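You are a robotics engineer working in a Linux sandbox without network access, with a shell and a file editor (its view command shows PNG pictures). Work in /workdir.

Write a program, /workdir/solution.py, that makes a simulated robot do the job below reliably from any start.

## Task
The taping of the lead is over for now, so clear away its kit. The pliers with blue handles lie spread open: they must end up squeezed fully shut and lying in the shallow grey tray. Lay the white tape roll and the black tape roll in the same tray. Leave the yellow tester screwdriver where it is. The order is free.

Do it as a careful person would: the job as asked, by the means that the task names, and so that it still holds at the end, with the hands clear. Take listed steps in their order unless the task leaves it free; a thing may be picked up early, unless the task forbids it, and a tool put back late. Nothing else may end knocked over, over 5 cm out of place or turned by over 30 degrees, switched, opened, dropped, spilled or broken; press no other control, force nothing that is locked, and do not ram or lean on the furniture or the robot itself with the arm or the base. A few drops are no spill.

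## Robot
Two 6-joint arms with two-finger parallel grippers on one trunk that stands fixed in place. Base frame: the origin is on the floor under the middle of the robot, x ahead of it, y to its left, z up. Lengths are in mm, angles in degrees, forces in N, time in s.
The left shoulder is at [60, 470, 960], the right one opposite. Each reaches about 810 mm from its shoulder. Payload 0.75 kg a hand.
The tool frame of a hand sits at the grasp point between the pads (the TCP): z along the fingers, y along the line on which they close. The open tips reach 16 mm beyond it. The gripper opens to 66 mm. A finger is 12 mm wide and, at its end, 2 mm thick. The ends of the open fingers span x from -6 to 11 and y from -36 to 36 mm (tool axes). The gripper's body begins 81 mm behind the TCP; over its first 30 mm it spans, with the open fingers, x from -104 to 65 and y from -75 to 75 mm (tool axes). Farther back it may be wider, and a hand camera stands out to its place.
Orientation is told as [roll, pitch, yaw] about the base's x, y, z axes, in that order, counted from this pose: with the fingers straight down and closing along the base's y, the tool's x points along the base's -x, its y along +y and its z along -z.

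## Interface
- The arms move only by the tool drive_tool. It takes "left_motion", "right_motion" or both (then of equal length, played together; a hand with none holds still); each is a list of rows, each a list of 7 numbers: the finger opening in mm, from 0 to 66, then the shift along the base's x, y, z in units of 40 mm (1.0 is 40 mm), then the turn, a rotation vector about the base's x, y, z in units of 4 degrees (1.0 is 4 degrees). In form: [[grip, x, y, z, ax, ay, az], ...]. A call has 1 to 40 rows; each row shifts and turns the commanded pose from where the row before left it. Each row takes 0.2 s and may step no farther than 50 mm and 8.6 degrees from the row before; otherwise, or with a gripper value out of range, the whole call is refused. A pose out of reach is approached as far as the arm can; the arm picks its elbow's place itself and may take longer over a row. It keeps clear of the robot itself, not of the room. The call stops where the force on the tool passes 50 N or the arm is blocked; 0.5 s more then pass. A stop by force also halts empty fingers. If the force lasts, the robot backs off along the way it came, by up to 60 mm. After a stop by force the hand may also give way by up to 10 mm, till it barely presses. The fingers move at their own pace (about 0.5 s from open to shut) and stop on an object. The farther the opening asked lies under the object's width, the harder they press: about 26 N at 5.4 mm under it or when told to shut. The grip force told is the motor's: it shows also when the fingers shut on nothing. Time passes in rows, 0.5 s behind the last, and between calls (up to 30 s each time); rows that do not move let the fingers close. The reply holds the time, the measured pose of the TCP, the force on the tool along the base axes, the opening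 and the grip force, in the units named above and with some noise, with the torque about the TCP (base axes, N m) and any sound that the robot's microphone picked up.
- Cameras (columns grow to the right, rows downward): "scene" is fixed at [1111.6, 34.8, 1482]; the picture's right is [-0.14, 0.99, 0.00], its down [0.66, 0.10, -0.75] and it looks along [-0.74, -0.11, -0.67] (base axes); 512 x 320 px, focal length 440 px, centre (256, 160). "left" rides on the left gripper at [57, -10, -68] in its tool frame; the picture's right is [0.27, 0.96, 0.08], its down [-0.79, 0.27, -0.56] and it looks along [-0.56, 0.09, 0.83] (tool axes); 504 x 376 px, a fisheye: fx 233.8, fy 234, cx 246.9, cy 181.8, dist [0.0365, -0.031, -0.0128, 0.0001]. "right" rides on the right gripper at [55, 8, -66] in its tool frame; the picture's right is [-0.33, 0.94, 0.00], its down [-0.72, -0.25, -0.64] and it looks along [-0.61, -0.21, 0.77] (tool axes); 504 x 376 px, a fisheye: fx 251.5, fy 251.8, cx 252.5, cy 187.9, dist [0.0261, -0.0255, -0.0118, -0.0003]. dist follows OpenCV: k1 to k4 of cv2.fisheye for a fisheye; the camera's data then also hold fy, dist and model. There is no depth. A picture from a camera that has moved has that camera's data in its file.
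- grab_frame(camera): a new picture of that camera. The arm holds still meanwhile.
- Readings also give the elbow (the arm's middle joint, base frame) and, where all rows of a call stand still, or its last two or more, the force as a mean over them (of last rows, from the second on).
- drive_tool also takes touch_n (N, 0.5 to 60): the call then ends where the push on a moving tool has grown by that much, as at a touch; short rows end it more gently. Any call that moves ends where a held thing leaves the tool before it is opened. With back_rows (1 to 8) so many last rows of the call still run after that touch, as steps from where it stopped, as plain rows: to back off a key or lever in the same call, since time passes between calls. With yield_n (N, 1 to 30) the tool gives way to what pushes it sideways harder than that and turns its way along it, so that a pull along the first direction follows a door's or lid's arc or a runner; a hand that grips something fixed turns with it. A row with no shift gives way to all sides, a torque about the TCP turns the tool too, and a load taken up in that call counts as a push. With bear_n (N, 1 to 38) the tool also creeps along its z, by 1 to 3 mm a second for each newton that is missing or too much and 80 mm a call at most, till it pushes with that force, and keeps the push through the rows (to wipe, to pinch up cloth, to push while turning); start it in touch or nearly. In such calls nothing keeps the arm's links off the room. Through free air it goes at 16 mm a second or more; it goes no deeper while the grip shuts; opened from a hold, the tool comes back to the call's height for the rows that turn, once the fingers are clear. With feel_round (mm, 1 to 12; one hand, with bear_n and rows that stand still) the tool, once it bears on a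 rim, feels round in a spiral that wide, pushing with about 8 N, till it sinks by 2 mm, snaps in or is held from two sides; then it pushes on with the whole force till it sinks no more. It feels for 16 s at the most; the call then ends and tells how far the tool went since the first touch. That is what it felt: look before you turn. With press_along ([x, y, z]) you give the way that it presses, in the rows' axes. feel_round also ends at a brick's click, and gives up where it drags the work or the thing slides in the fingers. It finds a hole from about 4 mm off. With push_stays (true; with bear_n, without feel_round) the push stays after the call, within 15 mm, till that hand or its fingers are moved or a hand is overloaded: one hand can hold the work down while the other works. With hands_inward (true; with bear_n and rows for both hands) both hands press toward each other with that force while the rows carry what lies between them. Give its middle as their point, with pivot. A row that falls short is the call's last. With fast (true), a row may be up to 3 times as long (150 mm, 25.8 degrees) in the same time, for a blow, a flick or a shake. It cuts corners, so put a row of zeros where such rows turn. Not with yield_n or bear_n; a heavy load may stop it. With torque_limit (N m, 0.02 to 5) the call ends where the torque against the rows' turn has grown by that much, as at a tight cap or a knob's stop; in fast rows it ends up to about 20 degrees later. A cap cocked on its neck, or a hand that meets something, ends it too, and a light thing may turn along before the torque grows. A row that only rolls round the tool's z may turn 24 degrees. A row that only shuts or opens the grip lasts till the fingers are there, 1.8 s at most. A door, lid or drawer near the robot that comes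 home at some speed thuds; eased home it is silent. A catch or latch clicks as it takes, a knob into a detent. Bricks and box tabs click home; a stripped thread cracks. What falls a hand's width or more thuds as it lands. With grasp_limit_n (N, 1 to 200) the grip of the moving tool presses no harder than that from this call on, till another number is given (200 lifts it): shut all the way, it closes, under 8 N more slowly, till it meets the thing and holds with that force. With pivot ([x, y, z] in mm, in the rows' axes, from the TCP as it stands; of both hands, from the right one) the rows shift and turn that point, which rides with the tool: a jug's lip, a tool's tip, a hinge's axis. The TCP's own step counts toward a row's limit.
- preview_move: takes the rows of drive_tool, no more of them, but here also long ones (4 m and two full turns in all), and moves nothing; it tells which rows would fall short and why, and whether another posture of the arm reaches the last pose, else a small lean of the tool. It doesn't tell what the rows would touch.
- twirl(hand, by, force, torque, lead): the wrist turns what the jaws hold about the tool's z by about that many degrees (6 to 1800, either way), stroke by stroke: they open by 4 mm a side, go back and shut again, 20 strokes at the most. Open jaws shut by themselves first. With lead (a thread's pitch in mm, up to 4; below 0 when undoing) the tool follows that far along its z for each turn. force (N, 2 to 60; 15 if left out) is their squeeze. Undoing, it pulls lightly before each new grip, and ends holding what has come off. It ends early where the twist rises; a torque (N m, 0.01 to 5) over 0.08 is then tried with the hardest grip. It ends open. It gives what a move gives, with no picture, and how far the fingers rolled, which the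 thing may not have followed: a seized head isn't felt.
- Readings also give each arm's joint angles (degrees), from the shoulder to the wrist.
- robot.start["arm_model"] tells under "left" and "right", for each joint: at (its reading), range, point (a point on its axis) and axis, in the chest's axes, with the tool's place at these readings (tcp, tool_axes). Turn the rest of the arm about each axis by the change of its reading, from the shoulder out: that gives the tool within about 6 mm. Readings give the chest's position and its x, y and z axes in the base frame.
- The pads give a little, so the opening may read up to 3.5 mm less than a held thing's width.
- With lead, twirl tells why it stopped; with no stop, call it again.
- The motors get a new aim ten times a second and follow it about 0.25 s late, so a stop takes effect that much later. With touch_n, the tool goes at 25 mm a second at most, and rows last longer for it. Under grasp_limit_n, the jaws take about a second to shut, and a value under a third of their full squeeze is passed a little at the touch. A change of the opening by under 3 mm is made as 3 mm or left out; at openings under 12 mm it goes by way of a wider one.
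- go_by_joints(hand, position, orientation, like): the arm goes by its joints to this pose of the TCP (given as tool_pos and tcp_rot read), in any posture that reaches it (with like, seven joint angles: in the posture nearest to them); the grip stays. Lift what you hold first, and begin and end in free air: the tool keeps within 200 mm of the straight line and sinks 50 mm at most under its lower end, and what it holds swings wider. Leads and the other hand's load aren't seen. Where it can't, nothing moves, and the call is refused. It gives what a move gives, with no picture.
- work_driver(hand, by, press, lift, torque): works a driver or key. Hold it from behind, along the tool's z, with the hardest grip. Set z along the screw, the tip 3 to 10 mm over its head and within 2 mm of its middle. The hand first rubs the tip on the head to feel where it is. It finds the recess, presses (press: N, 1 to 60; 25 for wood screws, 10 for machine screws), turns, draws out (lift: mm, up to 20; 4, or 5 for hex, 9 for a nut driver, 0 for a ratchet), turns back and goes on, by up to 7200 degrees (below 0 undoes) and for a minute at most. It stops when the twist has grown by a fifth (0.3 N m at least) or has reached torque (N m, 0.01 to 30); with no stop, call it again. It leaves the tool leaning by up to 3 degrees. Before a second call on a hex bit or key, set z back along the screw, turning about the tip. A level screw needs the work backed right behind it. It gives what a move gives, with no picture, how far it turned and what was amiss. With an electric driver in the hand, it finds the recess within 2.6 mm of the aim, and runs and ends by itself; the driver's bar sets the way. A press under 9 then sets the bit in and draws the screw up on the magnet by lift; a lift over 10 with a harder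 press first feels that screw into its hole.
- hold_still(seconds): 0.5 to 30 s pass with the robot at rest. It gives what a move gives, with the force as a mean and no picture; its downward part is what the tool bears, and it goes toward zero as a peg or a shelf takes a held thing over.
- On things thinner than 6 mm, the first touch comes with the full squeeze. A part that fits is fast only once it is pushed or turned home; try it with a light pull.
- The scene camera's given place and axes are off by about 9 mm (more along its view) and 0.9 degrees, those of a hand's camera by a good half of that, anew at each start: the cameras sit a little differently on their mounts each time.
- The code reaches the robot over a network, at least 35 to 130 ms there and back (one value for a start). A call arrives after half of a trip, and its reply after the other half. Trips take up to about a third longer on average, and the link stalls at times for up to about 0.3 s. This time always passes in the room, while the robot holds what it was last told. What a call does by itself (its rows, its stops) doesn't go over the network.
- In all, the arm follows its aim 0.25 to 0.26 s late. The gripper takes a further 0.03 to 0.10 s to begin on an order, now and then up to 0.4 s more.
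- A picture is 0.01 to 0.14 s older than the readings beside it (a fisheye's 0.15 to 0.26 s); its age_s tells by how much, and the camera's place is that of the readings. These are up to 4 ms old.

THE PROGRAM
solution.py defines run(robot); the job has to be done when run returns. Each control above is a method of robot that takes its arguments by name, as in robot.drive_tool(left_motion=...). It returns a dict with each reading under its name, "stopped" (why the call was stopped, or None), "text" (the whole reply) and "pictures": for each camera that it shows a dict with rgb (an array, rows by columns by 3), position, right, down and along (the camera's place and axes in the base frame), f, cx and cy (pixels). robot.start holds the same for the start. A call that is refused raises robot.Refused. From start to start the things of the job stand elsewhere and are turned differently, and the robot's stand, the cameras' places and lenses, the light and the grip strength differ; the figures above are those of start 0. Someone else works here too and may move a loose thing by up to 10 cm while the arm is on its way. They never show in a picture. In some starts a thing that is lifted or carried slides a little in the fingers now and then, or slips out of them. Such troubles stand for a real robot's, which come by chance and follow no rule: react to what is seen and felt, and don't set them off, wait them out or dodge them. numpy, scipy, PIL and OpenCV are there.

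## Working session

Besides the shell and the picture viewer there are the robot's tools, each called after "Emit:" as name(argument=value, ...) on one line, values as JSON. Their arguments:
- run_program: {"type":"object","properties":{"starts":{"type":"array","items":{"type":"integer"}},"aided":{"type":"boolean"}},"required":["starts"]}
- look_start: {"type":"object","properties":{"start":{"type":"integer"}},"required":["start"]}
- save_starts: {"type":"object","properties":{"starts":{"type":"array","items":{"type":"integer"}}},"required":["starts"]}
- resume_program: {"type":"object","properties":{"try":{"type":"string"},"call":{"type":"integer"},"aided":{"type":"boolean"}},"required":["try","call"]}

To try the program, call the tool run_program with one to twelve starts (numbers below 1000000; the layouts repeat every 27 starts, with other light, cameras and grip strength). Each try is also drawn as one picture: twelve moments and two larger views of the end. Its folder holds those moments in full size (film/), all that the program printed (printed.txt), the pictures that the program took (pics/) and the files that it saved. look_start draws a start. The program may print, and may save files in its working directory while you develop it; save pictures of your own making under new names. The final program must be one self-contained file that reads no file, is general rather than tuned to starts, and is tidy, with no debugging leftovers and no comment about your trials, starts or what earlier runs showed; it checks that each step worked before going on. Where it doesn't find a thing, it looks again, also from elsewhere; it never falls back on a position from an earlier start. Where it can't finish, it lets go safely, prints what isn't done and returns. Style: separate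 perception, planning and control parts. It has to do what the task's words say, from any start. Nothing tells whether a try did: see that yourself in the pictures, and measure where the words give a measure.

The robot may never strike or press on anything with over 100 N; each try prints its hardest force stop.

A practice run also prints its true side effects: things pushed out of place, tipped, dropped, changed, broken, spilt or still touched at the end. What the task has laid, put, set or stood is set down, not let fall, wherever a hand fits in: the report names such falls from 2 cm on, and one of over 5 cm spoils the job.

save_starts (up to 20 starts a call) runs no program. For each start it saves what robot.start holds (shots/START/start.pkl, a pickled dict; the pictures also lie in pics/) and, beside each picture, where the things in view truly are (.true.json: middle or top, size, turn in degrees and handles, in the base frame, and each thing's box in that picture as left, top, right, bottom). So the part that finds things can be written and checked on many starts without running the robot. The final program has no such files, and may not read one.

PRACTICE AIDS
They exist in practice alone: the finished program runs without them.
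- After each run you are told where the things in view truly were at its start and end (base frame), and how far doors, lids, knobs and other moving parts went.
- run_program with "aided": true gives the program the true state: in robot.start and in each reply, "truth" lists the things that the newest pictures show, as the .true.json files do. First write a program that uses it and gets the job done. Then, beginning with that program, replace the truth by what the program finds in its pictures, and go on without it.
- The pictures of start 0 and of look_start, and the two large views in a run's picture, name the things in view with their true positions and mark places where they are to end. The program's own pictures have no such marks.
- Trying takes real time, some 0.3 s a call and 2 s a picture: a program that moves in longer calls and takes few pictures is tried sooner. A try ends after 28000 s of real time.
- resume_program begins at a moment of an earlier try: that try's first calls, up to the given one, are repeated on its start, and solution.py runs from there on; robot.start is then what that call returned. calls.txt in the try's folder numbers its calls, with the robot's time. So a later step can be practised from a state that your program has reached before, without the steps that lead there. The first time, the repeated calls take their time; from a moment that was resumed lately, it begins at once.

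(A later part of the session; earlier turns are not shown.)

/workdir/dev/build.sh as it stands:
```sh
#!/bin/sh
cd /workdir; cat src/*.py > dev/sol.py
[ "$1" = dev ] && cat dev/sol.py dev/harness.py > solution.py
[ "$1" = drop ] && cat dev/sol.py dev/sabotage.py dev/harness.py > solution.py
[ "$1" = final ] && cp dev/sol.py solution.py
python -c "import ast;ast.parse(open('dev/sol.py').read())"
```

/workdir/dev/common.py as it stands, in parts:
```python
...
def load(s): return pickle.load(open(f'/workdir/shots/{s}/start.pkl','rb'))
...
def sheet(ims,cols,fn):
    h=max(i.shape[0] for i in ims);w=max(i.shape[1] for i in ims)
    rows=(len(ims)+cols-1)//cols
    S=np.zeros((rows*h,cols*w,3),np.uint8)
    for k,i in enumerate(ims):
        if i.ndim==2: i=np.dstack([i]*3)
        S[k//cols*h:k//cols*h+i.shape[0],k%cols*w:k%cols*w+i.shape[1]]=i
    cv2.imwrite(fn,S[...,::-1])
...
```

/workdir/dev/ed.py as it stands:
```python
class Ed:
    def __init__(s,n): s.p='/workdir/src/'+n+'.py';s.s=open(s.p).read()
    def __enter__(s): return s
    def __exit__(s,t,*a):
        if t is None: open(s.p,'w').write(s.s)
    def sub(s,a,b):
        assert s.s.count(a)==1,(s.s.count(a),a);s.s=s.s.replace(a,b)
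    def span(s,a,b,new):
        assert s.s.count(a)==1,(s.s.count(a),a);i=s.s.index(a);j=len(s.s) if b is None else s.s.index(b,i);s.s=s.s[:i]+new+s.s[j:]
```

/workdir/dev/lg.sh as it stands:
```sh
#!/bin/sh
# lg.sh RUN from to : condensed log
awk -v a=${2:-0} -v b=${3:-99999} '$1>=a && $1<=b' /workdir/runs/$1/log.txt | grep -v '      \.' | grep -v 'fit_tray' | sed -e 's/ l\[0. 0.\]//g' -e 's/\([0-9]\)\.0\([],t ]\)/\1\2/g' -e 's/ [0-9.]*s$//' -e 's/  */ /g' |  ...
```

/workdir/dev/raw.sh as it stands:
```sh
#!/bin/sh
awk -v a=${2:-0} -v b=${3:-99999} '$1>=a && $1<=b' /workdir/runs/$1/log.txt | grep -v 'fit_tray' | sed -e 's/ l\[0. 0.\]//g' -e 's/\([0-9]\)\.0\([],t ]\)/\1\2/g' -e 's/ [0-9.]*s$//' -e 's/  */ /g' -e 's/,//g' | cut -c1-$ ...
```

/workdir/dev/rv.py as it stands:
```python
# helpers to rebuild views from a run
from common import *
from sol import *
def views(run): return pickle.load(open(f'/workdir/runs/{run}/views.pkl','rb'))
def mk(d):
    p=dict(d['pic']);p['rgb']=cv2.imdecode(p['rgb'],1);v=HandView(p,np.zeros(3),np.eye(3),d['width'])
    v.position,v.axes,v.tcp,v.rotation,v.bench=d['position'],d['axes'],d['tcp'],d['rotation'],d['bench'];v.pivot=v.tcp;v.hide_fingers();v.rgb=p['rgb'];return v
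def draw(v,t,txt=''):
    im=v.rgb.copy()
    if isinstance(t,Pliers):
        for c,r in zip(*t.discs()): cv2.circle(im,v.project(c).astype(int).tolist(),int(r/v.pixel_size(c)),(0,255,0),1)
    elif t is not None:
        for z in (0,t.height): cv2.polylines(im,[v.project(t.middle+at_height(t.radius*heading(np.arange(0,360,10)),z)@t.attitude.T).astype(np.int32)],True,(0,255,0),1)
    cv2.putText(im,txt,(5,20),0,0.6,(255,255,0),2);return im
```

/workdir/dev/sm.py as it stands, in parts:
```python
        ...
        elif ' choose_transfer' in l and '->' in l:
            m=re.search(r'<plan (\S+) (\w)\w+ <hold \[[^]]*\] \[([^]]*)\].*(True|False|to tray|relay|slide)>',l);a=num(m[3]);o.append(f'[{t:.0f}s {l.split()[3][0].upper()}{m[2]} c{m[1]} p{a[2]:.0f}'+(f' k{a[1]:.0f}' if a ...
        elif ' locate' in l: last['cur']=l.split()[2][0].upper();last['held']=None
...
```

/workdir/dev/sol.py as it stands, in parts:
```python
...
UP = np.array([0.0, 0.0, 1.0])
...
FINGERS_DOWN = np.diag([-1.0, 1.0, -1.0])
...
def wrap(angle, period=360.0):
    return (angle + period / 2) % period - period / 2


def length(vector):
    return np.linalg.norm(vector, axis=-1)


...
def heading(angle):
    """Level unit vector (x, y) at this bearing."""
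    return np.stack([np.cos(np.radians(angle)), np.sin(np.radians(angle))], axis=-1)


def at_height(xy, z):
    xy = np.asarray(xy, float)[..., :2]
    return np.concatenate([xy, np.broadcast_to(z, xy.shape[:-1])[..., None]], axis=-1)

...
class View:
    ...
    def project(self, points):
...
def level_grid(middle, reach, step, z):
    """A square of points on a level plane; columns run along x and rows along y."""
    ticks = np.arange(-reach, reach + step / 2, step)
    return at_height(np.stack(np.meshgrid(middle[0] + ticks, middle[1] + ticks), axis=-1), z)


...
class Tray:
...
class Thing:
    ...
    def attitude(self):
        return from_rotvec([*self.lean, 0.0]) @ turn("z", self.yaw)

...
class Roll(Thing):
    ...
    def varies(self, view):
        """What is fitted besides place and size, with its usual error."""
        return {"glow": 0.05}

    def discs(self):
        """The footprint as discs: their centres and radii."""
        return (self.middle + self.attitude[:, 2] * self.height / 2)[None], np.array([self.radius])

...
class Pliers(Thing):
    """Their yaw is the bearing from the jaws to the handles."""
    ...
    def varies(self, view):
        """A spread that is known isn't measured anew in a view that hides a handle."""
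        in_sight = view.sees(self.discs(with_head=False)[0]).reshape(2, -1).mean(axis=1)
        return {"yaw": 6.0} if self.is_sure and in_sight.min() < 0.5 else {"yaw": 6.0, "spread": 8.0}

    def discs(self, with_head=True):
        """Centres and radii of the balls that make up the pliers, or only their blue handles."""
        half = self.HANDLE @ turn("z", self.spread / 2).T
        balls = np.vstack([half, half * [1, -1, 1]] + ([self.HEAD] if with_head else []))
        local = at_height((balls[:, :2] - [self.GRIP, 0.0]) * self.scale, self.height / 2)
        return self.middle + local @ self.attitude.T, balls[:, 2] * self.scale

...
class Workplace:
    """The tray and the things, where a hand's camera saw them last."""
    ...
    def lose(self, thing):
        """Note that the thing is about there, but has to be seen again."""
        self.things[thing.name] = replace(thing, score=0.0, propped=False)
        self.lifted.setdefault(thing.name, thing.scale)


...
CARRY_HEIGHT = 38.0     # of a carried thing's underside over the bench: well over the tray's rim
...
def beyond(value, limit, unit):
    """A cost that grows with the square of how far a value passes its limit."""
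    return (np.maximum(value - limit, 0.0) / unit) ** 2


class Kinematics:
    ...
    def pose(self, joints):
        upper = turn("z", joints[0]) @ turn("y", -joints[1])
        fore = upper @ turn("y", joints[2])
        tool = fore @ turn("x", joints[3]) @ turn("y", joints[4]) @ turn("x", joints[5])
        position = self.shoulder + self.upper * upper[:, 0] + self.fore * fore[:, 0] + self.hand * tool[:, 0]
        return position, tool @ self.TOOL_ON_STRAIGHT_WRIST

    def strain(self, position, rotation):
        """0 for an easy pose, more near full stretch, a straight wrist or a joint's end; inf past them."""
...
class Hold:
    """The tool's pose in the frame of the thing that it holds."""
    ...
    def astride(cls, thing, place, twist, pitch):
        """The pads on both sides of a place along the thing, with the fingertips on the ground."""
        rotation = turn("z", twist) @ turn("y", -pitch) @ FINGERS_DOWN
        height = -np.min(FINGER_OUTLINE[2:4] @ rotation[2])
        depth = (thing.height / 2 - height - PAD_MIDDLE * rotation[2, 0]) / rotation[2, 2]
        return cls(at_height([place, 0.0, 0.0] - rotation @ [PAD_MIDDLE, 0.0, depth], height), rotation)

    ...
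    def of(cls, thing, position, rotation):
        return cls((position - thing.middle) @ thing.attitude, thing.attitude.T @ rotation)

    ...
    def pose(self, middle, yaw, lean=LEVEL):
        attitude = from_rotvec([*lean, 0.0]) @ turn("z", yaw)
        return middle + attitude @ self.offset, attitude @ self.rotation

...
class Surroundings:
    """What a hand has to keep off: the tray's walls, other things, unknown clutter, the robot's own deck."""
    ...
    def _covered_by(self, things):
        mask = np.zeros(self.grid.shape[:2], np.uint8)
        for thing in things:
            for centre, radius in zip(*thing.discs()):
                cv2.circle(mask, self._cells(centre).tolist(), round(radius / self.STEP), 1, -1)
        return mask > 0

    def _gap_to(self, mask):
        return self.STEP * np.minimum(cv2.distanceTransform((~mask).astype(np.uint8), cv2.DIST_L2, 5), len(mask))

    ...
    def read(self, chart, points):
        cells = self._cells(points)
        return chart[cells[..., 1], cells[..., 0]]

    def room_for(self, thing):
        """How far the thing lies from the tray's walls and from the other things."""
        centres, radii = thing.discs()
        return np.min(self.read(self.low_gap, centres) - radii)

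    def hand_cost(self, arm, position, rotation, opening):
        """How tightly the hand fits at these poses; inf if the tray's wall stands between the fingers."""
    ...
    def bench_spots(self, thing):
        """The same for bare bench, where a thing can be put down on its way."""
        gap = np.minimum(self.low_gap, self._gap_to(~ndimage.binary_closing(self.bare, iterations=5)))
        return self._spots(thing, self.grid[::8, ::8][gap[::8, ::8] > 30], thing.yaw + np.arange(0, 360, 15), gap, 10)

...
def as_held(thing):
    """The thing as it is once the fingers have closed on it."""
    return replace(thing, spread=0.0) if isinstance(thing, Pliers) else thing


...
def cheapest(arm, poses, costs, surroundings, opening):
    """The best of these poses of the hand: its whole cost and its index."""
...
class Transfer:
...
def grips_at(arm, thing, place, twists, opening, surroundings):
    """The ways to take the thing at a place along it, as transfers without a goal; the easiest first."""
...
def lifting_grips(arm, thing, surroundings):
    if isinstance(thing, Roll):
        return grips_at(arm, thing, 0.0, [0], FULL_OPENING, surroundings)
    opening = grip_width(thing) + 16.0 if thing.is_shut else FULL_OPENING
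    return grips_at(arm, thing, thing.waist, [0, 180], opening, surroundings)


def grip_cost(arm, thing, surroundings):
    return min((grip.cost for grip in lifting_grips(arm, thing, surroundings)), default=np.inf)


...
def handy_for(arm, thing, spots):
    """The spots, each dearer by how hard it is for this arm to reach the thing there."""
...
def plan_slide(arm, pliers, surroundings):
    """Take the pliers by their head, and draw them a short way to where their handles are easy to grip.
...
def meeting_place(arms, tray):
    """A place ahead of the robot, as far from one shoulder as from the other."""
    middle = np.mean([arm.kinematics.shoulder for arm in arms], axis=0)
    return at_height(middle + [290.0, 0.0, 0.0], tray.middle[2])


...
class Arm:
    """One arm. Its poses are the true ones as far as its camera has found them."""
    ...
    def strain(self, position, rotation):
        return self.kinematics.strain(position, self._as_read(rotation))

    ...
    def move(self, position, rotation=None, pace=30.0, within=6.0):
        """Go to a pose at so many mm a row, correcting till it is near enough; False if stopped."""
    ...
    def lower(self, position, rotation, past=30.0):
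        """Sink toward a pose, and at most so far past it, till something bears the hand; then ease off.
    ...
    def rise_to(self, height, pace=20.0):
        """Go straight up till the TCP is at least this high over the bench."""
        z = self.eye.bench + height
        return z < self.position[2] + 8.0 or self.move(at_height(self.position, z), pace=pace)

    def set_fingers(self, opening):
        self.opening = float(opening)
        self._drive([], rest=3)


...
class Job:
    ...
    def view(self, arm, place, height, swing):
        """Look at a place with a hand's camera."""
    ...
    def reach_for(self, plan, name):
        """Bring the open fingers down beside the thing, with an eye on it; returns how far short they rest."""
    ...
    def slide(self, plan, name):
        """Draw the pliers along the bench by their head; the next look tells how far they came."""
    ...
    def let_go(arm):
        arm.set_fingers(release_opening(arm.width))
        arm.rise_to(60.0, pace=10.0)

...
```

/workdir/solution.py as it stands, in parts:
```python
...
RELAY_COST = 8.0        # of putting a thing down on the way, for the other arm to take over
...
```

View /workdir/out/vw.png

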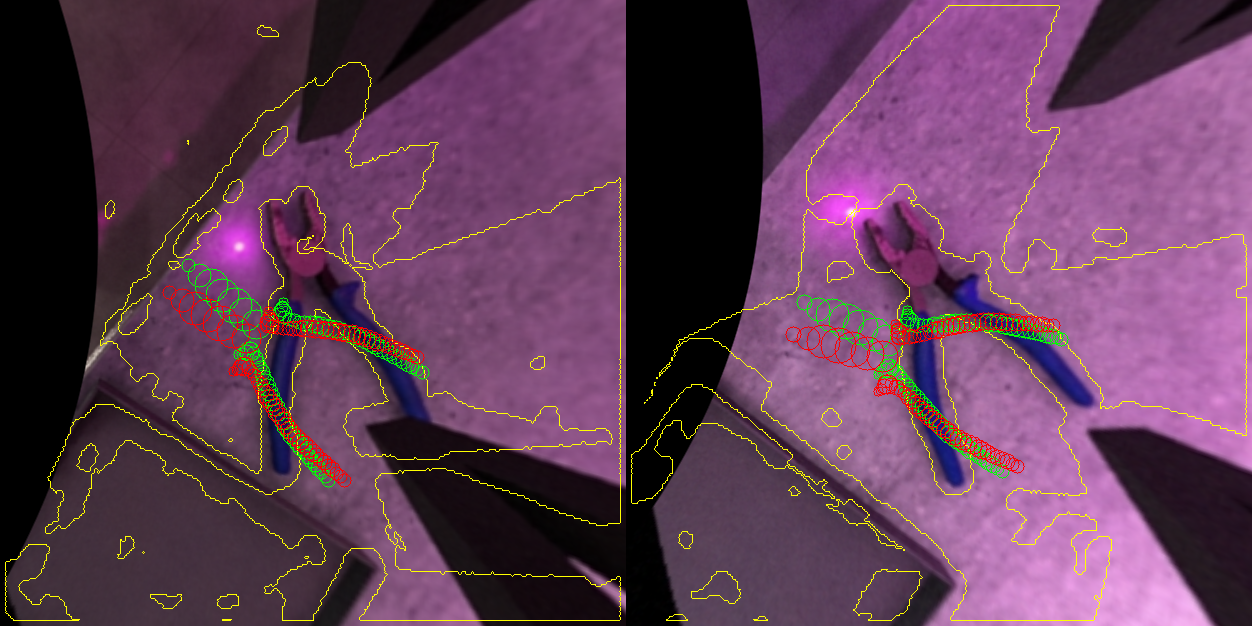

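```bash
cd /workdir/dev && export OMP_NUM_THREADS=1 OPENBLAS_NUM_THREADS=1 && cat > e38.py <<'EOF'
from ed import Ed
with Ed('d_things') as e:
    e.sub('''    TRAY_GLOW, HALO = 0.35, -0.25
''','''    TRAY_GLOW, HALO = 0.35, -0.25
    VARIES = {"glow": 0.05}     # what is fitted besides place and size, with its usual error
''')
    e.sub('''    def varies(self, view):
        """What is fitted besides place and size, with its usual error."""
        return {"glow": 0.05}

''','')
    e.sub('''    waist = 0.0                 # how far from its middle, along its yaw, it is gripped
''','''    waist = (0.0, 0.0)          # where it is gripped, in its own frame
''')
    e.sub('''    USUAL_HEIGHT, USUAL_LEAN = 15.0, 12.0
''','''    USUAL_HEIGHT, USUAL_LEAN = 15.0, 12.0
    VARIES = {"yaw": 6.0, "spread": 8.0}
''')
    e.sub('''    GRIP = 40.0
''','''    GRIP = 40.0                 # how far behind the pivot their middle lies
''')
    e.span('        return np.interp(self.spread','    def discs(self, with_head','''        return np.array([np.interp(self.spread, (0.0, 22.0), (8.0, 2.0)), 0.0]) * self.scale

    @property
    def head(self):
        """The root of the jaws."""
        return np.array([-self.GRIP - 6.0, 0.0]) * self.scale

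    def swung(self, angle):
        """The pliers once their head is pushed aside: they turn about a point between the handles."""
        shift = 60.0 * self.scale * (heading(self.yaw) - heading(self.yaw + angle))
        return replace(self, middle=self.middle + at_height(shift, 0.0), yaw=self.yaw + angle)

''')
    e.sub('''    errors = thing.varies(views[-1])

    def model(steps):
        varied = {name: getattr(thing, name) + error * step for (name, error), step in zip(errors.items(), steps[3:])}
''','''
    def model(steps):
        varied = {name: getattr(thing, name) + error * step
                  for (name, error), step in zip(thing.VARIES.items(), steps[3:])}
''')
    e.sub('len(errors)','len(thing.VARIES)')
with Ed('e_plan') as e:
    e.span('    @property\n    def slant','    def pose(self, middle','')
    e.sub('beyond(-spare, -45, 15) + beyond(-pitch, -28, 8) + beyond(-lift, -18, 5)','beyond(-spare, -45, 15) + beyond(-spare, -24, 4) + beyond(-pitch, -28, 8) + beyond(-lift, -18, 5)')
    e.sub('a place along the thing, with',"a place in the thing's frame, with")
    e.sub('[place, 0.0, 0.0] - rotation','[*place, 0.0] - rotation')
    e.sub('Hold.astride(roll, 0.0, 0, pitch)','Hold.astride(roll, roll.waist, 0, pitch)')
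    e.sub('at a place along it, as','at a place in its frame, as')
    e.sub(' + (wrap(twist, 180) / 25) ** 2','')
    e.span('def plan_slide(','def meeting_place(','''def plan_slide(arm, pliers, surroundings):
    """The easiest way to shift the pliers on the bench to where their handles are easy to grip."""
    plans = [replace(plan, cost=plan.cost + grip_cost(arm, plan.goal, surroundings), kind="slide")
             for plan in drags(arm, pliers, surroundings)[:1] + pushes(arm, pliers, surroundings)]
    return min(plans, key=lambda plan: plan.cost, default=Transfer(np.inf, arm))


def drags(arm, pliers, surroundings):
    """Ways to take the pliers by their head and draw them a short way; the easiest first."""
    middles, yaws, costs = handy_for(arm, as_held(pliers), surroundings.bench_spots(pliers))
    change = length((middles - pliers.middle)[:, :2]) + np.abs(wrap(yaws - pliers.yaw))
    middles, yaws, costs = (values[change < 110.0] for values in (middles, yaws, costs + change / 30.0))
    found = []
    for grip in grips_at(arm, pliers, pliers.head, [0, 180], 58.0, surroundings):
        cost, spot = cheapest(arm, grip.hold.pose(middles, yaws), grip.cost + costs, surroundings, 44.0)
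        if cost < np.inf:
            found.append(replace(grip, cost=cost, goal=replace(as_held(pliers), middle=middles[spot], yaw=yaws[spot])))
    return sorted(found, key=lambda drag: drag.cost)


def pushes(arm, pliers, surroundings):
    """Ways to set the fingertips beside the pliers' head and push it round."""
    room = min(surroundings.room_for(pliers), 12.0)
    found = []
    for side in (1, -1):
        starts = grips_at(arm, pliers, pliers.head + [0.0, side * 45.0], range(0, 360, 30), 14.0, surroundings)
        for goal in [pliers.swung(side * angle) for angle in (35.0, 45.0) if starts]:
            on_bench = surroundings.read(surroundings.bare, goal.middle + goal.attitude[:, :2] @ goal.head)
            risk = beyond(-surroundings.room_for(goal), -room, 2) + (1.0 if on_bench else 20.0)
            costs = [start.cost + risk + arm.strain(*start.hold.pose(goal.middle, goal.yaw)) for start in starts]
            found.append(replace(starts[np.argmin(costs)], cost=min(costs), goal=goal))
    return found


''')
    e.sub('''        self.bare = (bare | (self._gap_to(self._covered_by([thing])) < 18)) & (room < 0)
        explained = self.bare | (self.low_gap < 18) | (room > 0)
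''','''        bare = (bare | (self._gap_to(self._covered_by([thing])) < 18)) & (room < 0)
        self.bare = ndimage.binary_closing(bare, iterations=5)
        explained = bare | (self.low_gap < 18) | (room > 0)
''')
    e.sub('self._gap_to(~ndimage.binary_closing(self.bare, iterations=5))','self._gap_to(~self.bare)')
with Ed('g_job') as e:
    e.span('    def slide(self','    @staticmethod\n    def let_go','''    def slide(self, plan, name):
        """Drag or push the pliers along the bench by their head; the next look tells how far they came."""
        arm, goal = plan.arm, plan.goal
        self.reach_for(plan, name)
        arm.set_fingers(0.0)
        hold = Hold.of(self.workplace.things[name], arm.position, arm.rotation)
        self.workplace.lose(goal)
        position, rotation = hold.pose(at_height(goal.middle, arm.eye.bench), goal.yaw)
        arm.move(position + 2.0 * UP, rotation, pace=10.0, within=10.0)
        arm.lower(position - 8.0 * UP, rotation)
        self.let_go(arm)

''')
    e.sub('''        for _ in range(12):
            arm.move(''','''        for _ in range(12):
            arm.rise_to(CARRY_HEIGHT + 10.0, pace=16.0)
            arm.move(''')
EOF
python e38.py && ./build.sh dev && sed -i 's/ slide t{a\[0\]:.0f}/ slide t{a[0]:.0f}/' sm.py && cat > t28.py <<'EOF'
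# offline plan of the first pliers step
from rv import *
import sys,re,time
class Rb: pass
for run in sys.argv[1:]:
    V=views(run);txt=open(f'/workdir/runs/{run}/log.txt').read();L=txt.split('LOOK#3 ')[1]
    m=re.search(r'fit_thing +-> <([a-z ]*) \[([^]]*)\] y(\S+) l\[([^]]*)\] s(\S+) (\S+) sc(\S+)>',L)
    t=Pliers(middle=np.array(m[2].split(),float),yaw=float(m[3]),scale=float(m[5]),spread=float(m[6]),score=1)
    m=re.findall(r'find_tray.*-> <tray \[([^]]*)\] y(\S+) \[([^]]*)\] sc(\S+)',txt)[1]
    W=Workplace();W.tray=Tray(at_height(np.array(m[0].split(),float),t.middle[2]),float(m[1]),np.array(m[2].split(),float));W.things={'pliers':t}
    r=Rb();r.start=pickle.load(open(f'/workdir/shots/{run.split("start")[1]}/start.pkl','rb'));a=Arm(r,V[3]['arm'],t.middle[2]);a.eye.skew=np.array(re.search(r'~\S+ \[([^]]*)',L)[1].split(),float)
    S=Surroundings(W,t,[mk(d) for d in V[:4] if d['arm']==a.name]);t0=time.time();p=plan_slide(a,t,S)
    print(run,f'grip {grip_cost(a,t,S):.1f} slide {p.cost:.1f} {time.time()-t0:.1f}s')
    for p in drags(a,t,S)[:1]+pushes(a,t,S): print(f'   {p.cost:.1f}+{grip_cost(a,p.goal,S):.1f}',p.hold.offset.round(),Rotation.from_matrix(p.hold.rotation@FINGERS_DOWN).as_euler('ZXY',degrees=True).round(),(p.goal.middle-t.middle).round(),wrap(p.goal.yaw-t.yaw))
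EOF
python t28.py 019_start96 019_start69 018_start42 019_start35 019_start47
```

```text
019_start96 grip inf slide 6.9 0.2s
   6.0+inf [-44.  48.  15.] [30.  0. 25.] [38.  2.  0.] 35.0
   8.0+inf [-46.  46.  18.] [-150.    0.  -30.] [48.  7.  0.] 45.0
   6.3+1.0 [-49. -42.  18.] [-90.   0. -30.] [-33.  20.   0.] -35.0
   6.4+0.5 [-49. -42.  18.] [-90.   0. -30.] [-39.  29.   0.] -45.0
019_start69 grip inf slide 6.8 0.2s
   5.7+inf [-43.  48.  15.] [30.  0. 25.] [38.  2.  0.] 35.0
   7.5+inf [-46.  46.  18.] [-150.    0.  -30.] [48.  7.  0.] 45.0
   6.2+0.8 [-48. -42.  18.] [-90.   0. -30.] [-32.  20.   0.] -35.0
   6.3+0.5 [-48. -42.  18.] [-90.   0. -30.] [-39.  29.   0.] -45.0
018_start42 grip inf slide 6.7 0.2s
   27.2+inf [-47.  46.  18.] [-150.    0.  -25.] [38.  2.  0.] 35.0
   31.7+inf [-48.  47.  18.] [-120.    0.  -25.] [48.  7.  0.] 45.0
   6.2+0.7 [-49. -42.  18.] [-90.   0. -30.] [-32.  20.   0.] -35.0
   6.2+0.5 [-49. -42.  18.] [-90.   0. -30.] [-39.  29.   0.] -45.0
019_start35 grip 11.4 slide 5.9 0.2s
   17.7+1.0 [-51.   0.  18.] [ -0.   0. -25.] [-41.  61.   0.] -30.0
   8.1+inf [-44.  48.  15.] [30.  0. 25.] [38. -9.  0.] 35.0
   28.9+inf [-47.  46.  18.] [-150.    0.  -30.] [49. -7.  0.] 45.0
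   4.8+1.7 [-50. -43.  18.] [-60.   0. -25.] [-26.  29.   0.] -35.0
   4.9+1.0 [-50. -43.  18.] [-60.   0. -25.] [-29.  39.   0.] -45.0
019_start47 grip 20.5 slide 0.6 0.3s
   0.6+0.0 [-42.   0.  16.] [-0.  0.  0.] [14. -9.  0.] 0.0
   3.1+0.0 [-44.  46.  17.] [ 60.   0. -10.] [ 16. -31.   0.] 35.0
   3.8+0.0 [-44.  46.  17.] [ 60.   0. -10.] [ 24. -37.   0.] 45.0
   127.8+37.2 [-42. -45.  16.] [-0.  0.  0.] [ 4. 35.  0.] -35.0
   112.8+3.1 [-42. -45.  16.] [-0.  0.  0.] [ 9. 43.  0.] -45.0
```

```bash
cd /workdir/dev && cat > e39.py <<'EOF'
from ed import Ed
with Ed('e_plan') as e:
    e.sub('''# The gripper's body in''','''SLIDE_COST = 3.0        # of shifting the pliers on the bench before they are picked up
# The gripper's body in''')
    e.sub('cost=plan.cost + grip_cost(arm, plan.goal, surroundings), kind','cost=plan.cost + grip_cost(arm, plan.goal, surroundings) + SLIDE_COST, kind')
with Ed('g_job') as e:
    e.sub('slide.cost + RELAY_COST < min','slide.cost < min')
EOF
python e39.py && ./build.sh dev && grep -c SLIDE_COST ../solution.py
```

```text
2
```

Emit:
run_program(starts=[96,69,35], aided=true)

```text
start 96: the program ran to its end; ended at 187 s after 134 calls; force stops 0; side effects: none; picture: runs/020_start96/film.png
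truly, at the start (base frame, mm): pliers handle middle [651.0, 379.0, 767.0], turned to 25.0 degrees (shut 0.0, open 32.0); combination pliers middle [696.0, 361.0, 768.0], turned 63.0 degrees; bench tray top [551.0, 563.0, 763.0], turned -57.0 degrees; insulating tape roll middle [399.0, 647.0, 769.0], turned 137.0 degrees; insulating tape roll middle [491.0, 815.0, 769.0], turned 152.0 degrees; bench tray middle [551.0, 563.0, 771.0], turned -57.0 degrees
truly, at the end (base frame, mm): pliers handle middle [536.0, 608.0, 770.0], turned to -0.0 degrees (shut 0.0, open 32.0); combination pliers middle [533.0, 585.0, 771.0], turned 14.0 degrees; bench tray top [551.0, 563.0, 763.0], turned -57.0 degrees; insulating tape roll middle [399.0, 647.0, 769.0], turned 137.0 degrees; insulating tape roll middle [491.0, 815.0, 769.0], turned 152.0 degrees; bench tray middle [551.0, 563.0, 771.0], turned -57.0 degrees
truly, parts that move: pliers handle turns from 0 (shut) to 32 (open) degrees: 25 at the start, -0 to 25 on the way, -0 at the end; top parts chest drawer slides from 0 (shut) to 474 (open) mm: 0 at the start, 0 to 0 on the way, 0 at the end; socket one switch turns from -22 (shut) to 22 (open) degrees: -22 at the start, -22 to -22 on the way, -22 at the end; second parts chest drawer slides from 0 (shut) to 474 (open) mm: 0 at the start, 0 to 0 on the way, 0 at the end; socket two switch turns from -22 (shut) to 22 (open) degrees: -22 at the start, -22 to -22 on the way, -22 at the end
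Can't go on: TypeError('Value after * must be an iterable, not float')
Not done: white roll, black roll
t 186.5 looks 23

start 69: the program ran to its end; ended at 135 s after 98 calls; force stops 0; side effects: none; picture: runs/020_start69/film.png
truly, at the start (base frame, mm): pliers handle middle [651.0, 379.0, 767.0], turned to 25.0 degrees (shut 0.0, open 32.0); combination pliers middle [696.0, 361.0, 768.0], turned 63.0 degrees; bench tray top [551.0, 563.0, 763.0], turned -57.0 degrees; insulating tape roll middle [399.0, 647.0, 769.0], turned 137.0 degrees; insulating tape roll middle [491.0, 815.0, 769.0], turned 152.0 degrees; bench tray middle [551.0, 563.0, 771.0], turned -57.0 degrees
truly, at the end (base frame, mm): pliers handle middle [546.0, 575.0, 770.0], turned to -0.0 degrees (shut 0.0, open 32.0); combination pliers middle [535.0, 554.0, 771.0], turned -7.0 degrees; bench tray top [551.0, 563.0, 763.0], turned -57.0 degrees; insulating tape roll middle [399.0, 647.0, 769.0], turned 137.0 degrees; insulating tape roll middle [491.0, 815.0, 769.0], turned 152.0 degrees; bench tray middle [551.0, 563.0, 771.0], turned -57.0 degrees
truly, parts that move: pliers handle turns from 0 (shut) to 32 (open) degrees: 25 at the start, -0 to 25 on the way, -0 at the end; top parts chest drawer slides from 0 (shut) to 474 (open) mm: 0 at the start, 0 to 0 on the way, 0 at the end; socket one switch turns from -22 (shut) to 22 (open) degrees: -22 at the start, -22 to -22 on the way, -22 at the end; second parts chest drawer slides from 0 (shut) to 474 (open) mm: 0 at the start, 0 to 0 on the way, 0 at the end; socket two switch turns from -22 (shut) to 22 (open) degrees: -22 at the start, -22 to -22 on the way, -22 at the end
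Can't go on: TypeError('Value after * must be an iterable, not float')
Not done: white roll, black roll
t 135.2 looks 18

start 35: the program ran to its end; ended at 142 s after 98 calls; force stops 0; side effects: none; picture: runs/020_start35/film.png
truly, at the start (base frame, mm): pliers handle middle [680.0, 465.0, 770.0], turned to 25.0 degrees (shut 0.0, open 32.0); combination pliers middle [719.0, 434.0, 770.0], turned 47.0 degrees; bench tray top [528.0, 637.0, 765.0], turned -52.0 degrees; insulating tape roll middle [411.0, 755.0, 771.0], turned -29.0 degrees; insulating tape roll middle [400.0, 844.0, 771.0], turned -15.0 degrees; bench tray middle [528.0, 637.0, 774.0], turned -52.0 degrees
truly, at the end (base frame, mm): pliers handle middle [530.0, 644.0, 773.0], turned to 0.0 degrees (shut 0.0, open 32.0); combination pliers middle [524.0, 621.0, 773.0], turned 7.0 degrees; bench tray top [528.0, 637.0, 765.0], turned -52.0 degrees; insulating tape roll middle [411.0, 755.0, 771.0], turned -29.0 degrees; insulating tape roll middle [400.0, 844.0, 771.0], turned -15.0 degrees; bench tray middle [528.0, 637.0, 774.0], turned -52.0 degrees
truly, parts that move: pliers handle turns from 0 (shut) to 32 (open) degrees: 25 at the start, -0 to 25 on the way, 0 at the end; top parts chest drawer slides from 0 (shut) to 485 (open) mm: 0 at the start, 0 to 0 on the way, 0 at the end; socket one switch turns from -22 (shut) to 22 (open) degrees: -22 at the start, -22 to -22 on the way, -22 at the end; second parts chest drawer slides from 0 (shut) to 485 (open) mm: 0 at the start, 0 to 0 on the way, 0 at the end; third parts chest drawer slides from 0 (shut) to 485 (open) mm: 0 at the start, 0 to 0 on the way, 0 at the end; socket two switch turns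 from -22 (shut) to 22 (open) degrees: -22 at the start, -22 to -22 on the way, -22 at the end
Can't go on: TypeError('Value after * must be an iterable, not float')
Not done: white roll, black roll
t 141.7 looks 19
```

```bash
cd /workdir/dev && python sm.py '020_*'; W=150 ./raw.sh 020_start96 23 70 | grep -v "follow\|grip_cost"
```

```text
020_start35 [25s Pl c9.2 p-25 slide t-60] L1.1 L9.7 [68s Pl c2.4 p-20] L1.5 L0.2 CRASH
020_start69 [24s Pl c9.8 p-30 slide t-90] L0.7 L8.1 [66s Pl c1.1 p-10] L0.6 L0.9 CRASH
020_start96 [24s Pl c9.9 p-30 slide t-90] L1.2 L8.4 [69s Pl c10.9 p-25 slide t-90] L0.2 L7.8 [113s Pl c6.4 p-5] L-0.6 L0.4 CRASH
 23.6 . l 7 [624 395.3 927.2] [0.4 -9.6 -11.8] [-23.4 2.5 -2.8] 65.9 
 23.6 LOOK#3 left [624. 395.3 927.2] bench 757.9~4.1 [-0.5 -0.3 4.1] 0.5s now25 pliers[696 361 768]y63t0 W[399 647 769]y137t0 B[491 815 769]y152t0 tra
 23.6 fit_thing -> <pliers [674.4 354. 757.9] y75.7 s1.058 24.9 sc0.98>
 23.6 locate pliers -> left
 23.6 plan_slide left -> <plan 9.9 left <hold [-48.7 -42.2 17.7] [-90. 0. -30.]> py76 <pliers [635.5 383.2 757.9] y30.7 s1.058 24.9 sc1.10> slide>
 23.6 choose_transfer left pliers -> <plan 9.9 left <hold [-48.7 -42.2 17.7] [-90. 0. -30.]> py76 <pliers [635.5 383.2 757.9] y30.7 s1.058 24.9 sc1.10
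 27.1 . l 8 [686.8 302.3 925] [0.4 -29.3 -18.6] [-24.6 7.3 -0.7] 14.4 
 29.1 . l 7 [686.5 300 858] [0.5 -29.8 -18.6] [4.4 -0.7 5.5] 14.4 
 29.1 LOOK#4 left [686.5 300. 858. ] bench 759.7~2.4 [-1.8 0.3 4. ] 0.4s now25 pliers[696 361 768]y63t0 W[399 647 769]y137t0 B[491 815 769]y152t0 tray
 29.1 fit_thing -> <pliers [674.4 356.7 759.7] y76.7 s1.033 26.9 sc0.97>
 31.5 . l 6 [686.1 303 806.2] [1.8 -30 -18.2] [4.4 -1.6 4.8] 14.4 
 32.5 . l 2 [686.7 304.1 805.8] [2.2 -29.7 -18.4] [-23.8 7.2 3] 14.4 
 32.5 LOOK#5 left [686.7 304.1 805.8] bench 759.9~1.5 [-1.8 0.3 3.9] 0.4s now25 pliers[696 361 768]y63t0 W[399 647 769]y137t0 B[491 815 769]y152t0 tra
 32.5 fit_thing -> <pliers [674.9 358.1 759.9] y76.8 s1.003 28.1 sc0.91>
 33.9 . l 2 [688.1 305 807.5] [1.6 -29.9 -17.6] [-24.2 6.4 2.8] 14.4 
 33.9 LOOK#6 left [688.1 305. 807.5] bench 760.0~1.5 [-1.8 0.2 3.9] 0.3s now25 pliers[696 361 768]y63t0 W[399 647 769]y137t0 B[491 815 769]y152t0 tray
 33.9 fit_thing -> <pliers [674.7 357.8 760. ] y77 s1.007 28.1 sc0.92>
 35.1 . l 1 [690.9 305.4 804.3] [1.6 -29.9 -17.6] [-23.9 6.6 3.3] 14.4 
 35.9 . l 1 [693 305.6 800.7] [1.9 -29.6 -17.9] [-25.2 6.4 3.2] 14.4 
 36.8 . l 1 [694 306.5 796.5] [2 -29.6 -17.5] [-23.1 5.4 3.7] 14.4 
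 37.8 . l 1 [698.2 305.1 793.7] [2.1 -30 -17.4] [-25.5 6.6 4] 14.4 
 38.7 . l 1 [698 303.5 789.2] [1.4 -29.7 -17] [-23.9 6.7 4] 14.4 
 39.5 . l 1 [700.9 302.4 787.8] [1.4 -30 -17] [-26.3 6.8 3.8] 14.4 
 40.3 . l 1 [702.3 303.2 782.8] [1.8 -29.7 -17.2] [-26.1 6.7 3.5] 14.4 
 41.2 . l 1 [704.2 302.8 781.2] [1.8 -29.8 -17.1] [-26.1 7.6 4.2] 14.4 
 42 . l 1 [705.3 302.3 778.9] [1.8 -29.8 -17.1] [-26.8 7.6 4.3] 14.4 
 42.8 . l 1 [707.4 302 778.9] [1.8 -30 -17.1] [-28.9 7.7 8.1] 14.4 
 43.8 . l 1 [709.2 301.3 778.8] [1.8 -30.2 -17.1] [-28.7 7.4 8.4] 14.4 
 44.6 . l 1 [709.4 301.2 778.9] [1.8 -30.2 -17.1] [4.1 -1.7 3.6] 14.4 
 44.6 lower left [704.9 300.9 777.7] -> 1.2
 46 . l 3 [709.8 302.4 778.7] [1.9 -30.4 -17.2] [20.3 -5.2 3.9] 0 
 53 . l 32 [619.1 318.6 781.9] [0.4 -29.3 -63.5] [8.6 -2 -6.6] 0 
 53.8 . l 1 [622.4 318.6 782.2] [1.4 -29.8 -63.9] [4.9 -0.4 4.2] 0 
 54.5 . l 1 [621.4 319.3 779.4] [1.1 -29.6 -63.2] [5 -0.4 6.4] 0 
 55.3 . l 1 [621.5 319.1 778.7] [1.1 -29.7 -63.1] [3.3 0 11.3] 0 
 56.1 . l 1 [621.7 319.2 778.6] [1.1 -30 -62.9] [1 0.7 14] 0 
 56.9 . l 1 [622.8 318.8 779.1] [1 -30.1 -62.9] [-19.9 1.7 3.8] 0 
 56.9 lower left [619.6 319.5 770.7] -> 8.4
 58.3 . l 3 [622.9 319.1 779.4] [1 -30.1 -62.9] [-20 1.5 4.1] 10.1 
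 60.5 . l 8 [625.2 318.7 819.1] [0.9 -30.3 -62.5] [-1.7 -0.3 -8.6] 10.1 
 60.5 stow pliers -> None
 62.5 . l 7 [624.6 318.6 880.2] [0.8 -30.3 -62.5] [-2 0.4 -9.1] 10.1 
 65.9 . l 14 [571.4 362 994.4] [2.4 -6.1 -16] [6.5 -0.3 -4.6] 65.5 
 65.9 LOOK#7 left [571.4 362. 994.4] bench 760.2~5.4 [-0.8 0. 4.8] 0.4s now14.1 pliers[661 360 768]y28t0 W[399 647 769]y137t0 B[491 815 769]y152t0 tra
 65.9 fit_thing -> <pliers [640. 363.2 760.2] y35.9 s1.028 14.8 sc0.98>
 68.8 . l 6 [604.7 402.4 926.1] [0.9 -4.4 -11.9] [-24.6 3 -4.6] 65.5 
 68.8 LOOK#8 left [604.7 402.4 926.1] bench 760.4~4.2 [-0.4 -0.2 4.6] 0.4s now14.1 pliers[661 360 768]y28t0 W[399 647 769]y137t0 B[491 815 769]y152t0 
 68.8 fit_thing -> <pliers [642.8 363.8 760.4] y35.8 s1.041 14.5 sc0.98>
 68.8 locate pliers -> left
 68.8 plan_slide left -> <plan 10.9 left <hold [-47.9 -43.1 17.8] [-90. 0. -25.]> py36 <pliers [631. 399.5 760.4] y0.8 s1.041 14.5 sc1.10> slide>
 68.8 choose_transfer left pliers -> <plan 10.9 left <hold [-47.9 -43.1 17.8] [-90. 0. -25.]> py36 <pliers [631. 399.5 760.4] y0.8 s1.041 14.5 sc1.10>
```

```bash
cd /workdir/dev && export OMP_NUM_THREADS=1 OPENBLAS_NUM_THREADS=1 && python - <<'EOF'
from ed import Ed
with Ed('e_plan') as e:
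    e.sub('grips_at(arm, thing, 0.0, [0]','grips_at(arm, thing, thing.waist, [0]')
EOF
./build.sh dev; W=150 ./lg.sh 020_start96 68 114 | grep  "grip_cost\|plan_\|LOOK"; cat > t29.py <<'EOF'
# t29.py RUN:look : clutter map at that look
from rv import *
import sys,re
ims=[]
class Rb: pass
for arg in sys.argv[1:]:
    run,k=arg.split(':');k=int(k)
    V=views(run);txt=open(f'/workdir/runs/{run}/log.txt').read();L=txt.split(f'LOOK#{k} ')[1]
    m=re.search(r'fit_thing +-> <([a-z ]*) \[([^]]*)\] y(\S+) l\[([^]]*)\] s(\S+) (\S+) sc(\S+)>',L)
    kw=dict(name=m[1],middle=np.array(m[2].split(),float),yaw=float(m[3]),scale=float(m[5]),score=1)
    t=Pliers(spread=float(m[6]),**kw) if m[1]=='pliers' else Roll(**kw)
    m=re.findall(r'find_tray.*-> <tray \[([^]]*)\] y(\S+) \[([^]]*)\] sc(\S+)',txt)[1]
    W=Workplace();W.tray=Tray(at_height(np.array(m[0].split(),float),t.middle[2]),float(m[1]),np.array(m[2].split(),float));W.things={t.name:t}
    r=Rb();r.start=pickle.load(open(f'/workdir/shots/{run.split("start")[1]}/start.pkl','rb'));a=Arm(r,V[k]['arm'],t.middle[2]);a.eye.skew=np.array(re.search(r'~\S+ \[([^]]*)',L)[1].split(),float)
    vs=[]
    for d in V[:k+1]:
        if d['arm']==a.name: vs=[o for o in vs if 20<length(o['position']-d['position'])<300][-3:]+[d]
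    vs=[mk(d) for d in vs];S=Surroundings(W,t,vs)
    for g in lifting_grips(a,t,S)[:2]:
        p,R=g.hold.pose(t.middle,np.array([g.pick_yaw]));print(arg,round(g.cost,1),a.strain(p,R),S.hand_cost(a,p,R,66),Rotation.from_matrix(g.hold.rotation@FINGERS_DOWN).as_euler('ZXY',degrees=True).round())
    G=level_grid(t.middle,250,1,t.middle[2]);px=vs[-1].project(G).astype(np.float32);im=cv2.remap(vs[-1].rgb,px[...,0],px[...,1],1)
    for mask,col in((S.read(S.clutter_gap,G)<1,(255,0,0)),(S.read(S.bare,G),(0,255,0))): cv2.drawContours(im,cv2.findContours(mask.astype(np.uint8),1,1)[0],-1,col,1)
    ims.append(im)
sheet(ims,3,'/workdir/out/vw.png')
EOF
python t29.py 020_start96:8 020_start96:12 020_start69:7
```

```text
 68.8 LOOK#8 left [604.7 402.4 926.1] bench 760.4~4.2 [-0.4 -0.2 4.6] 0.4s now14.1 pliers[661, 360, 768]y28t0 W[399, 647, 769]y137t0 B[491, 815, 769]y
 68.8 grip_cost left -> 12.2
 68.8 grip_cost right -> inf
 68.8 grip_cost left -> 11.3
 68.8 grip_cost left -> inf
 68.8 grip_cost left -> inf
 68.8 grip_cost left -> 0.4
 68.8 grip_cost left -> 0.3
 68.8 plan_slide left -> <plan 10.9 left <hold [-47.9 -43.1 17.8] [-90. 0. -25.]> py36 <pliers [631. 399.5 760.4] y0.8 s1.041 14.5 sc1.10> slide>
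 75.3 LOOK#9 left [619.4 311.8 857.3] bench 760.7~2.5 [-1.3 0.9 4.1] 0.4s now14.1 pliers[661, 360, 768]y28t0 W[399, 647, 769]y137t0 B[491, 815, 769]y1
 77.7 LOOK#10 left [620.8 313.1 806.6] bench 760.7~3.2 [-1.3 0.9 4.1] 0.4s now14.1 pliers[661, 360, 768]y28t0 W[399, 647, 769]y137t0 B[491, 815, 769]y
 110.9 LOOK#11 left [561.7 377.9 994.6] bench 760.9~5.4 [-0.6 0.6 4.9] 0.4s now8.6 pliers[645, 374, 768]y4t0 W[399, 647, 769]y137t0 B[491, 815, 769]y1
 113.4 LOOK#12 left [596.6 420. 927.4] bench 760.2~4.3 [-0.1 -0.1 4.6] 0.4s now8.6 pliers[645, 374, 768]y4t0 W[399, 647, 769]y137t0 B[491, 815, 769]y1
 113.4 grip_cost left -> 6.4
 113.4 grip_cost right -> inf
 113.4 grip_cost left -> 5.1
 113.4 grip_cost left -> 5
 113.4 grip_cost left -> 13.9
 113.4 grip_cost left -> 3
 113.4 grip_cost left -> 0.5
 113.4 plan_slide left -> <plan 18.3 left <hold [-45.7 43.8 16. ] [-30. 0. 0.]> py9 <pliers [654.4 342.8 760.2] y54.4 s1.040 9 sc1.10> slide>
 113.4 plan_transfer left -> <plan 6.4 left <hold [ 7.5 0. 16.6] [-0. 0. -5.]> py9 <pliers [509.8 588.8 763.2] y13.4 s1.040 0 sc1.10> to tray>
 113.4 plan_transfer right -> <plan inf right None py0 None to tray>
020_start96:8 16.2 [0.56] [15.] [ -0.   0. -10.]
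020_start96:8 16.6 [0.06] [15.5] [ -0.   0. -15.]
020_start96:12 13.9 [0.16] [13.5] [-0.  0. -5.]
020_start96:12 14.0 [0.01] [13.5] [ -0.   0. -10.]
020_start69:7 13.0 [0.04] [12.] [ -0.   0. -15.]
020_start69:7 13.4 [0.3] [12.5] [ -0.   0. -10.]
```

View /workdir/out/vw.png

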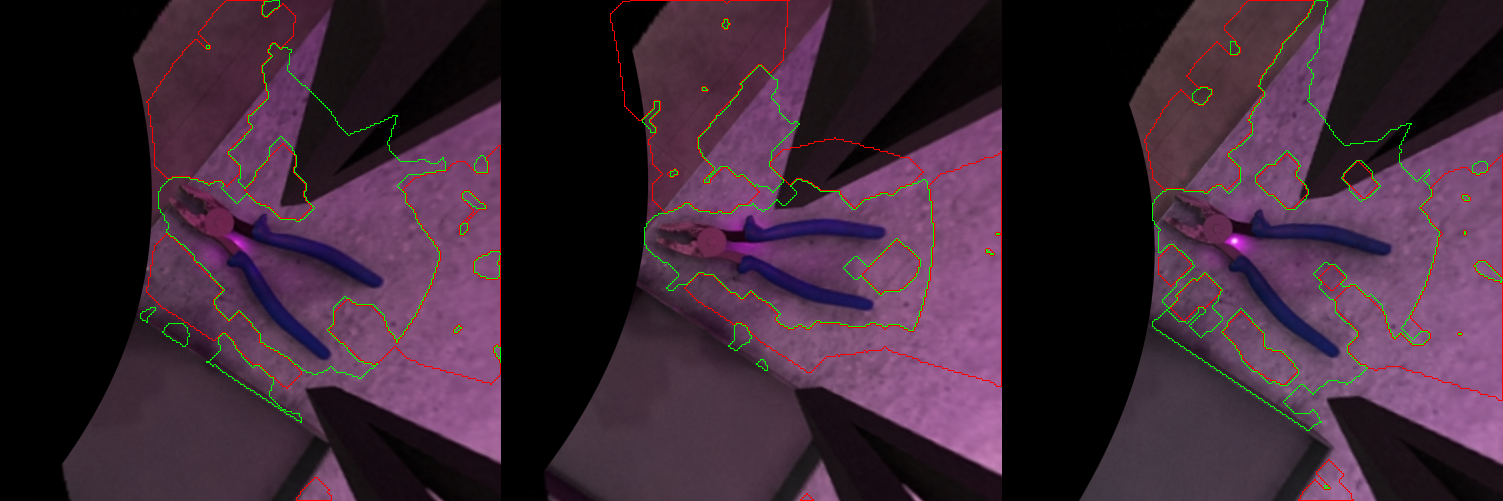

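```bash
cd /workdir/dev && python - <<'EOF'
from ed import Ed
with Ed('c_bench') as e:
    e.sub('''    def take_in(self''','''    @property
    def overviews(self):
        """The kept views but for the close-ups, after which things get moved."""
        return [view for view in self.views if view.tcp[2] - self.bench > 130.0]

    def take_in(self''')
with Ed('g_job') as e:
    e.s=e.s.replace('viewer.eye.views','viewer.eye.overviews')
EOF
./build.sh dev
```

```text
(no output)
```

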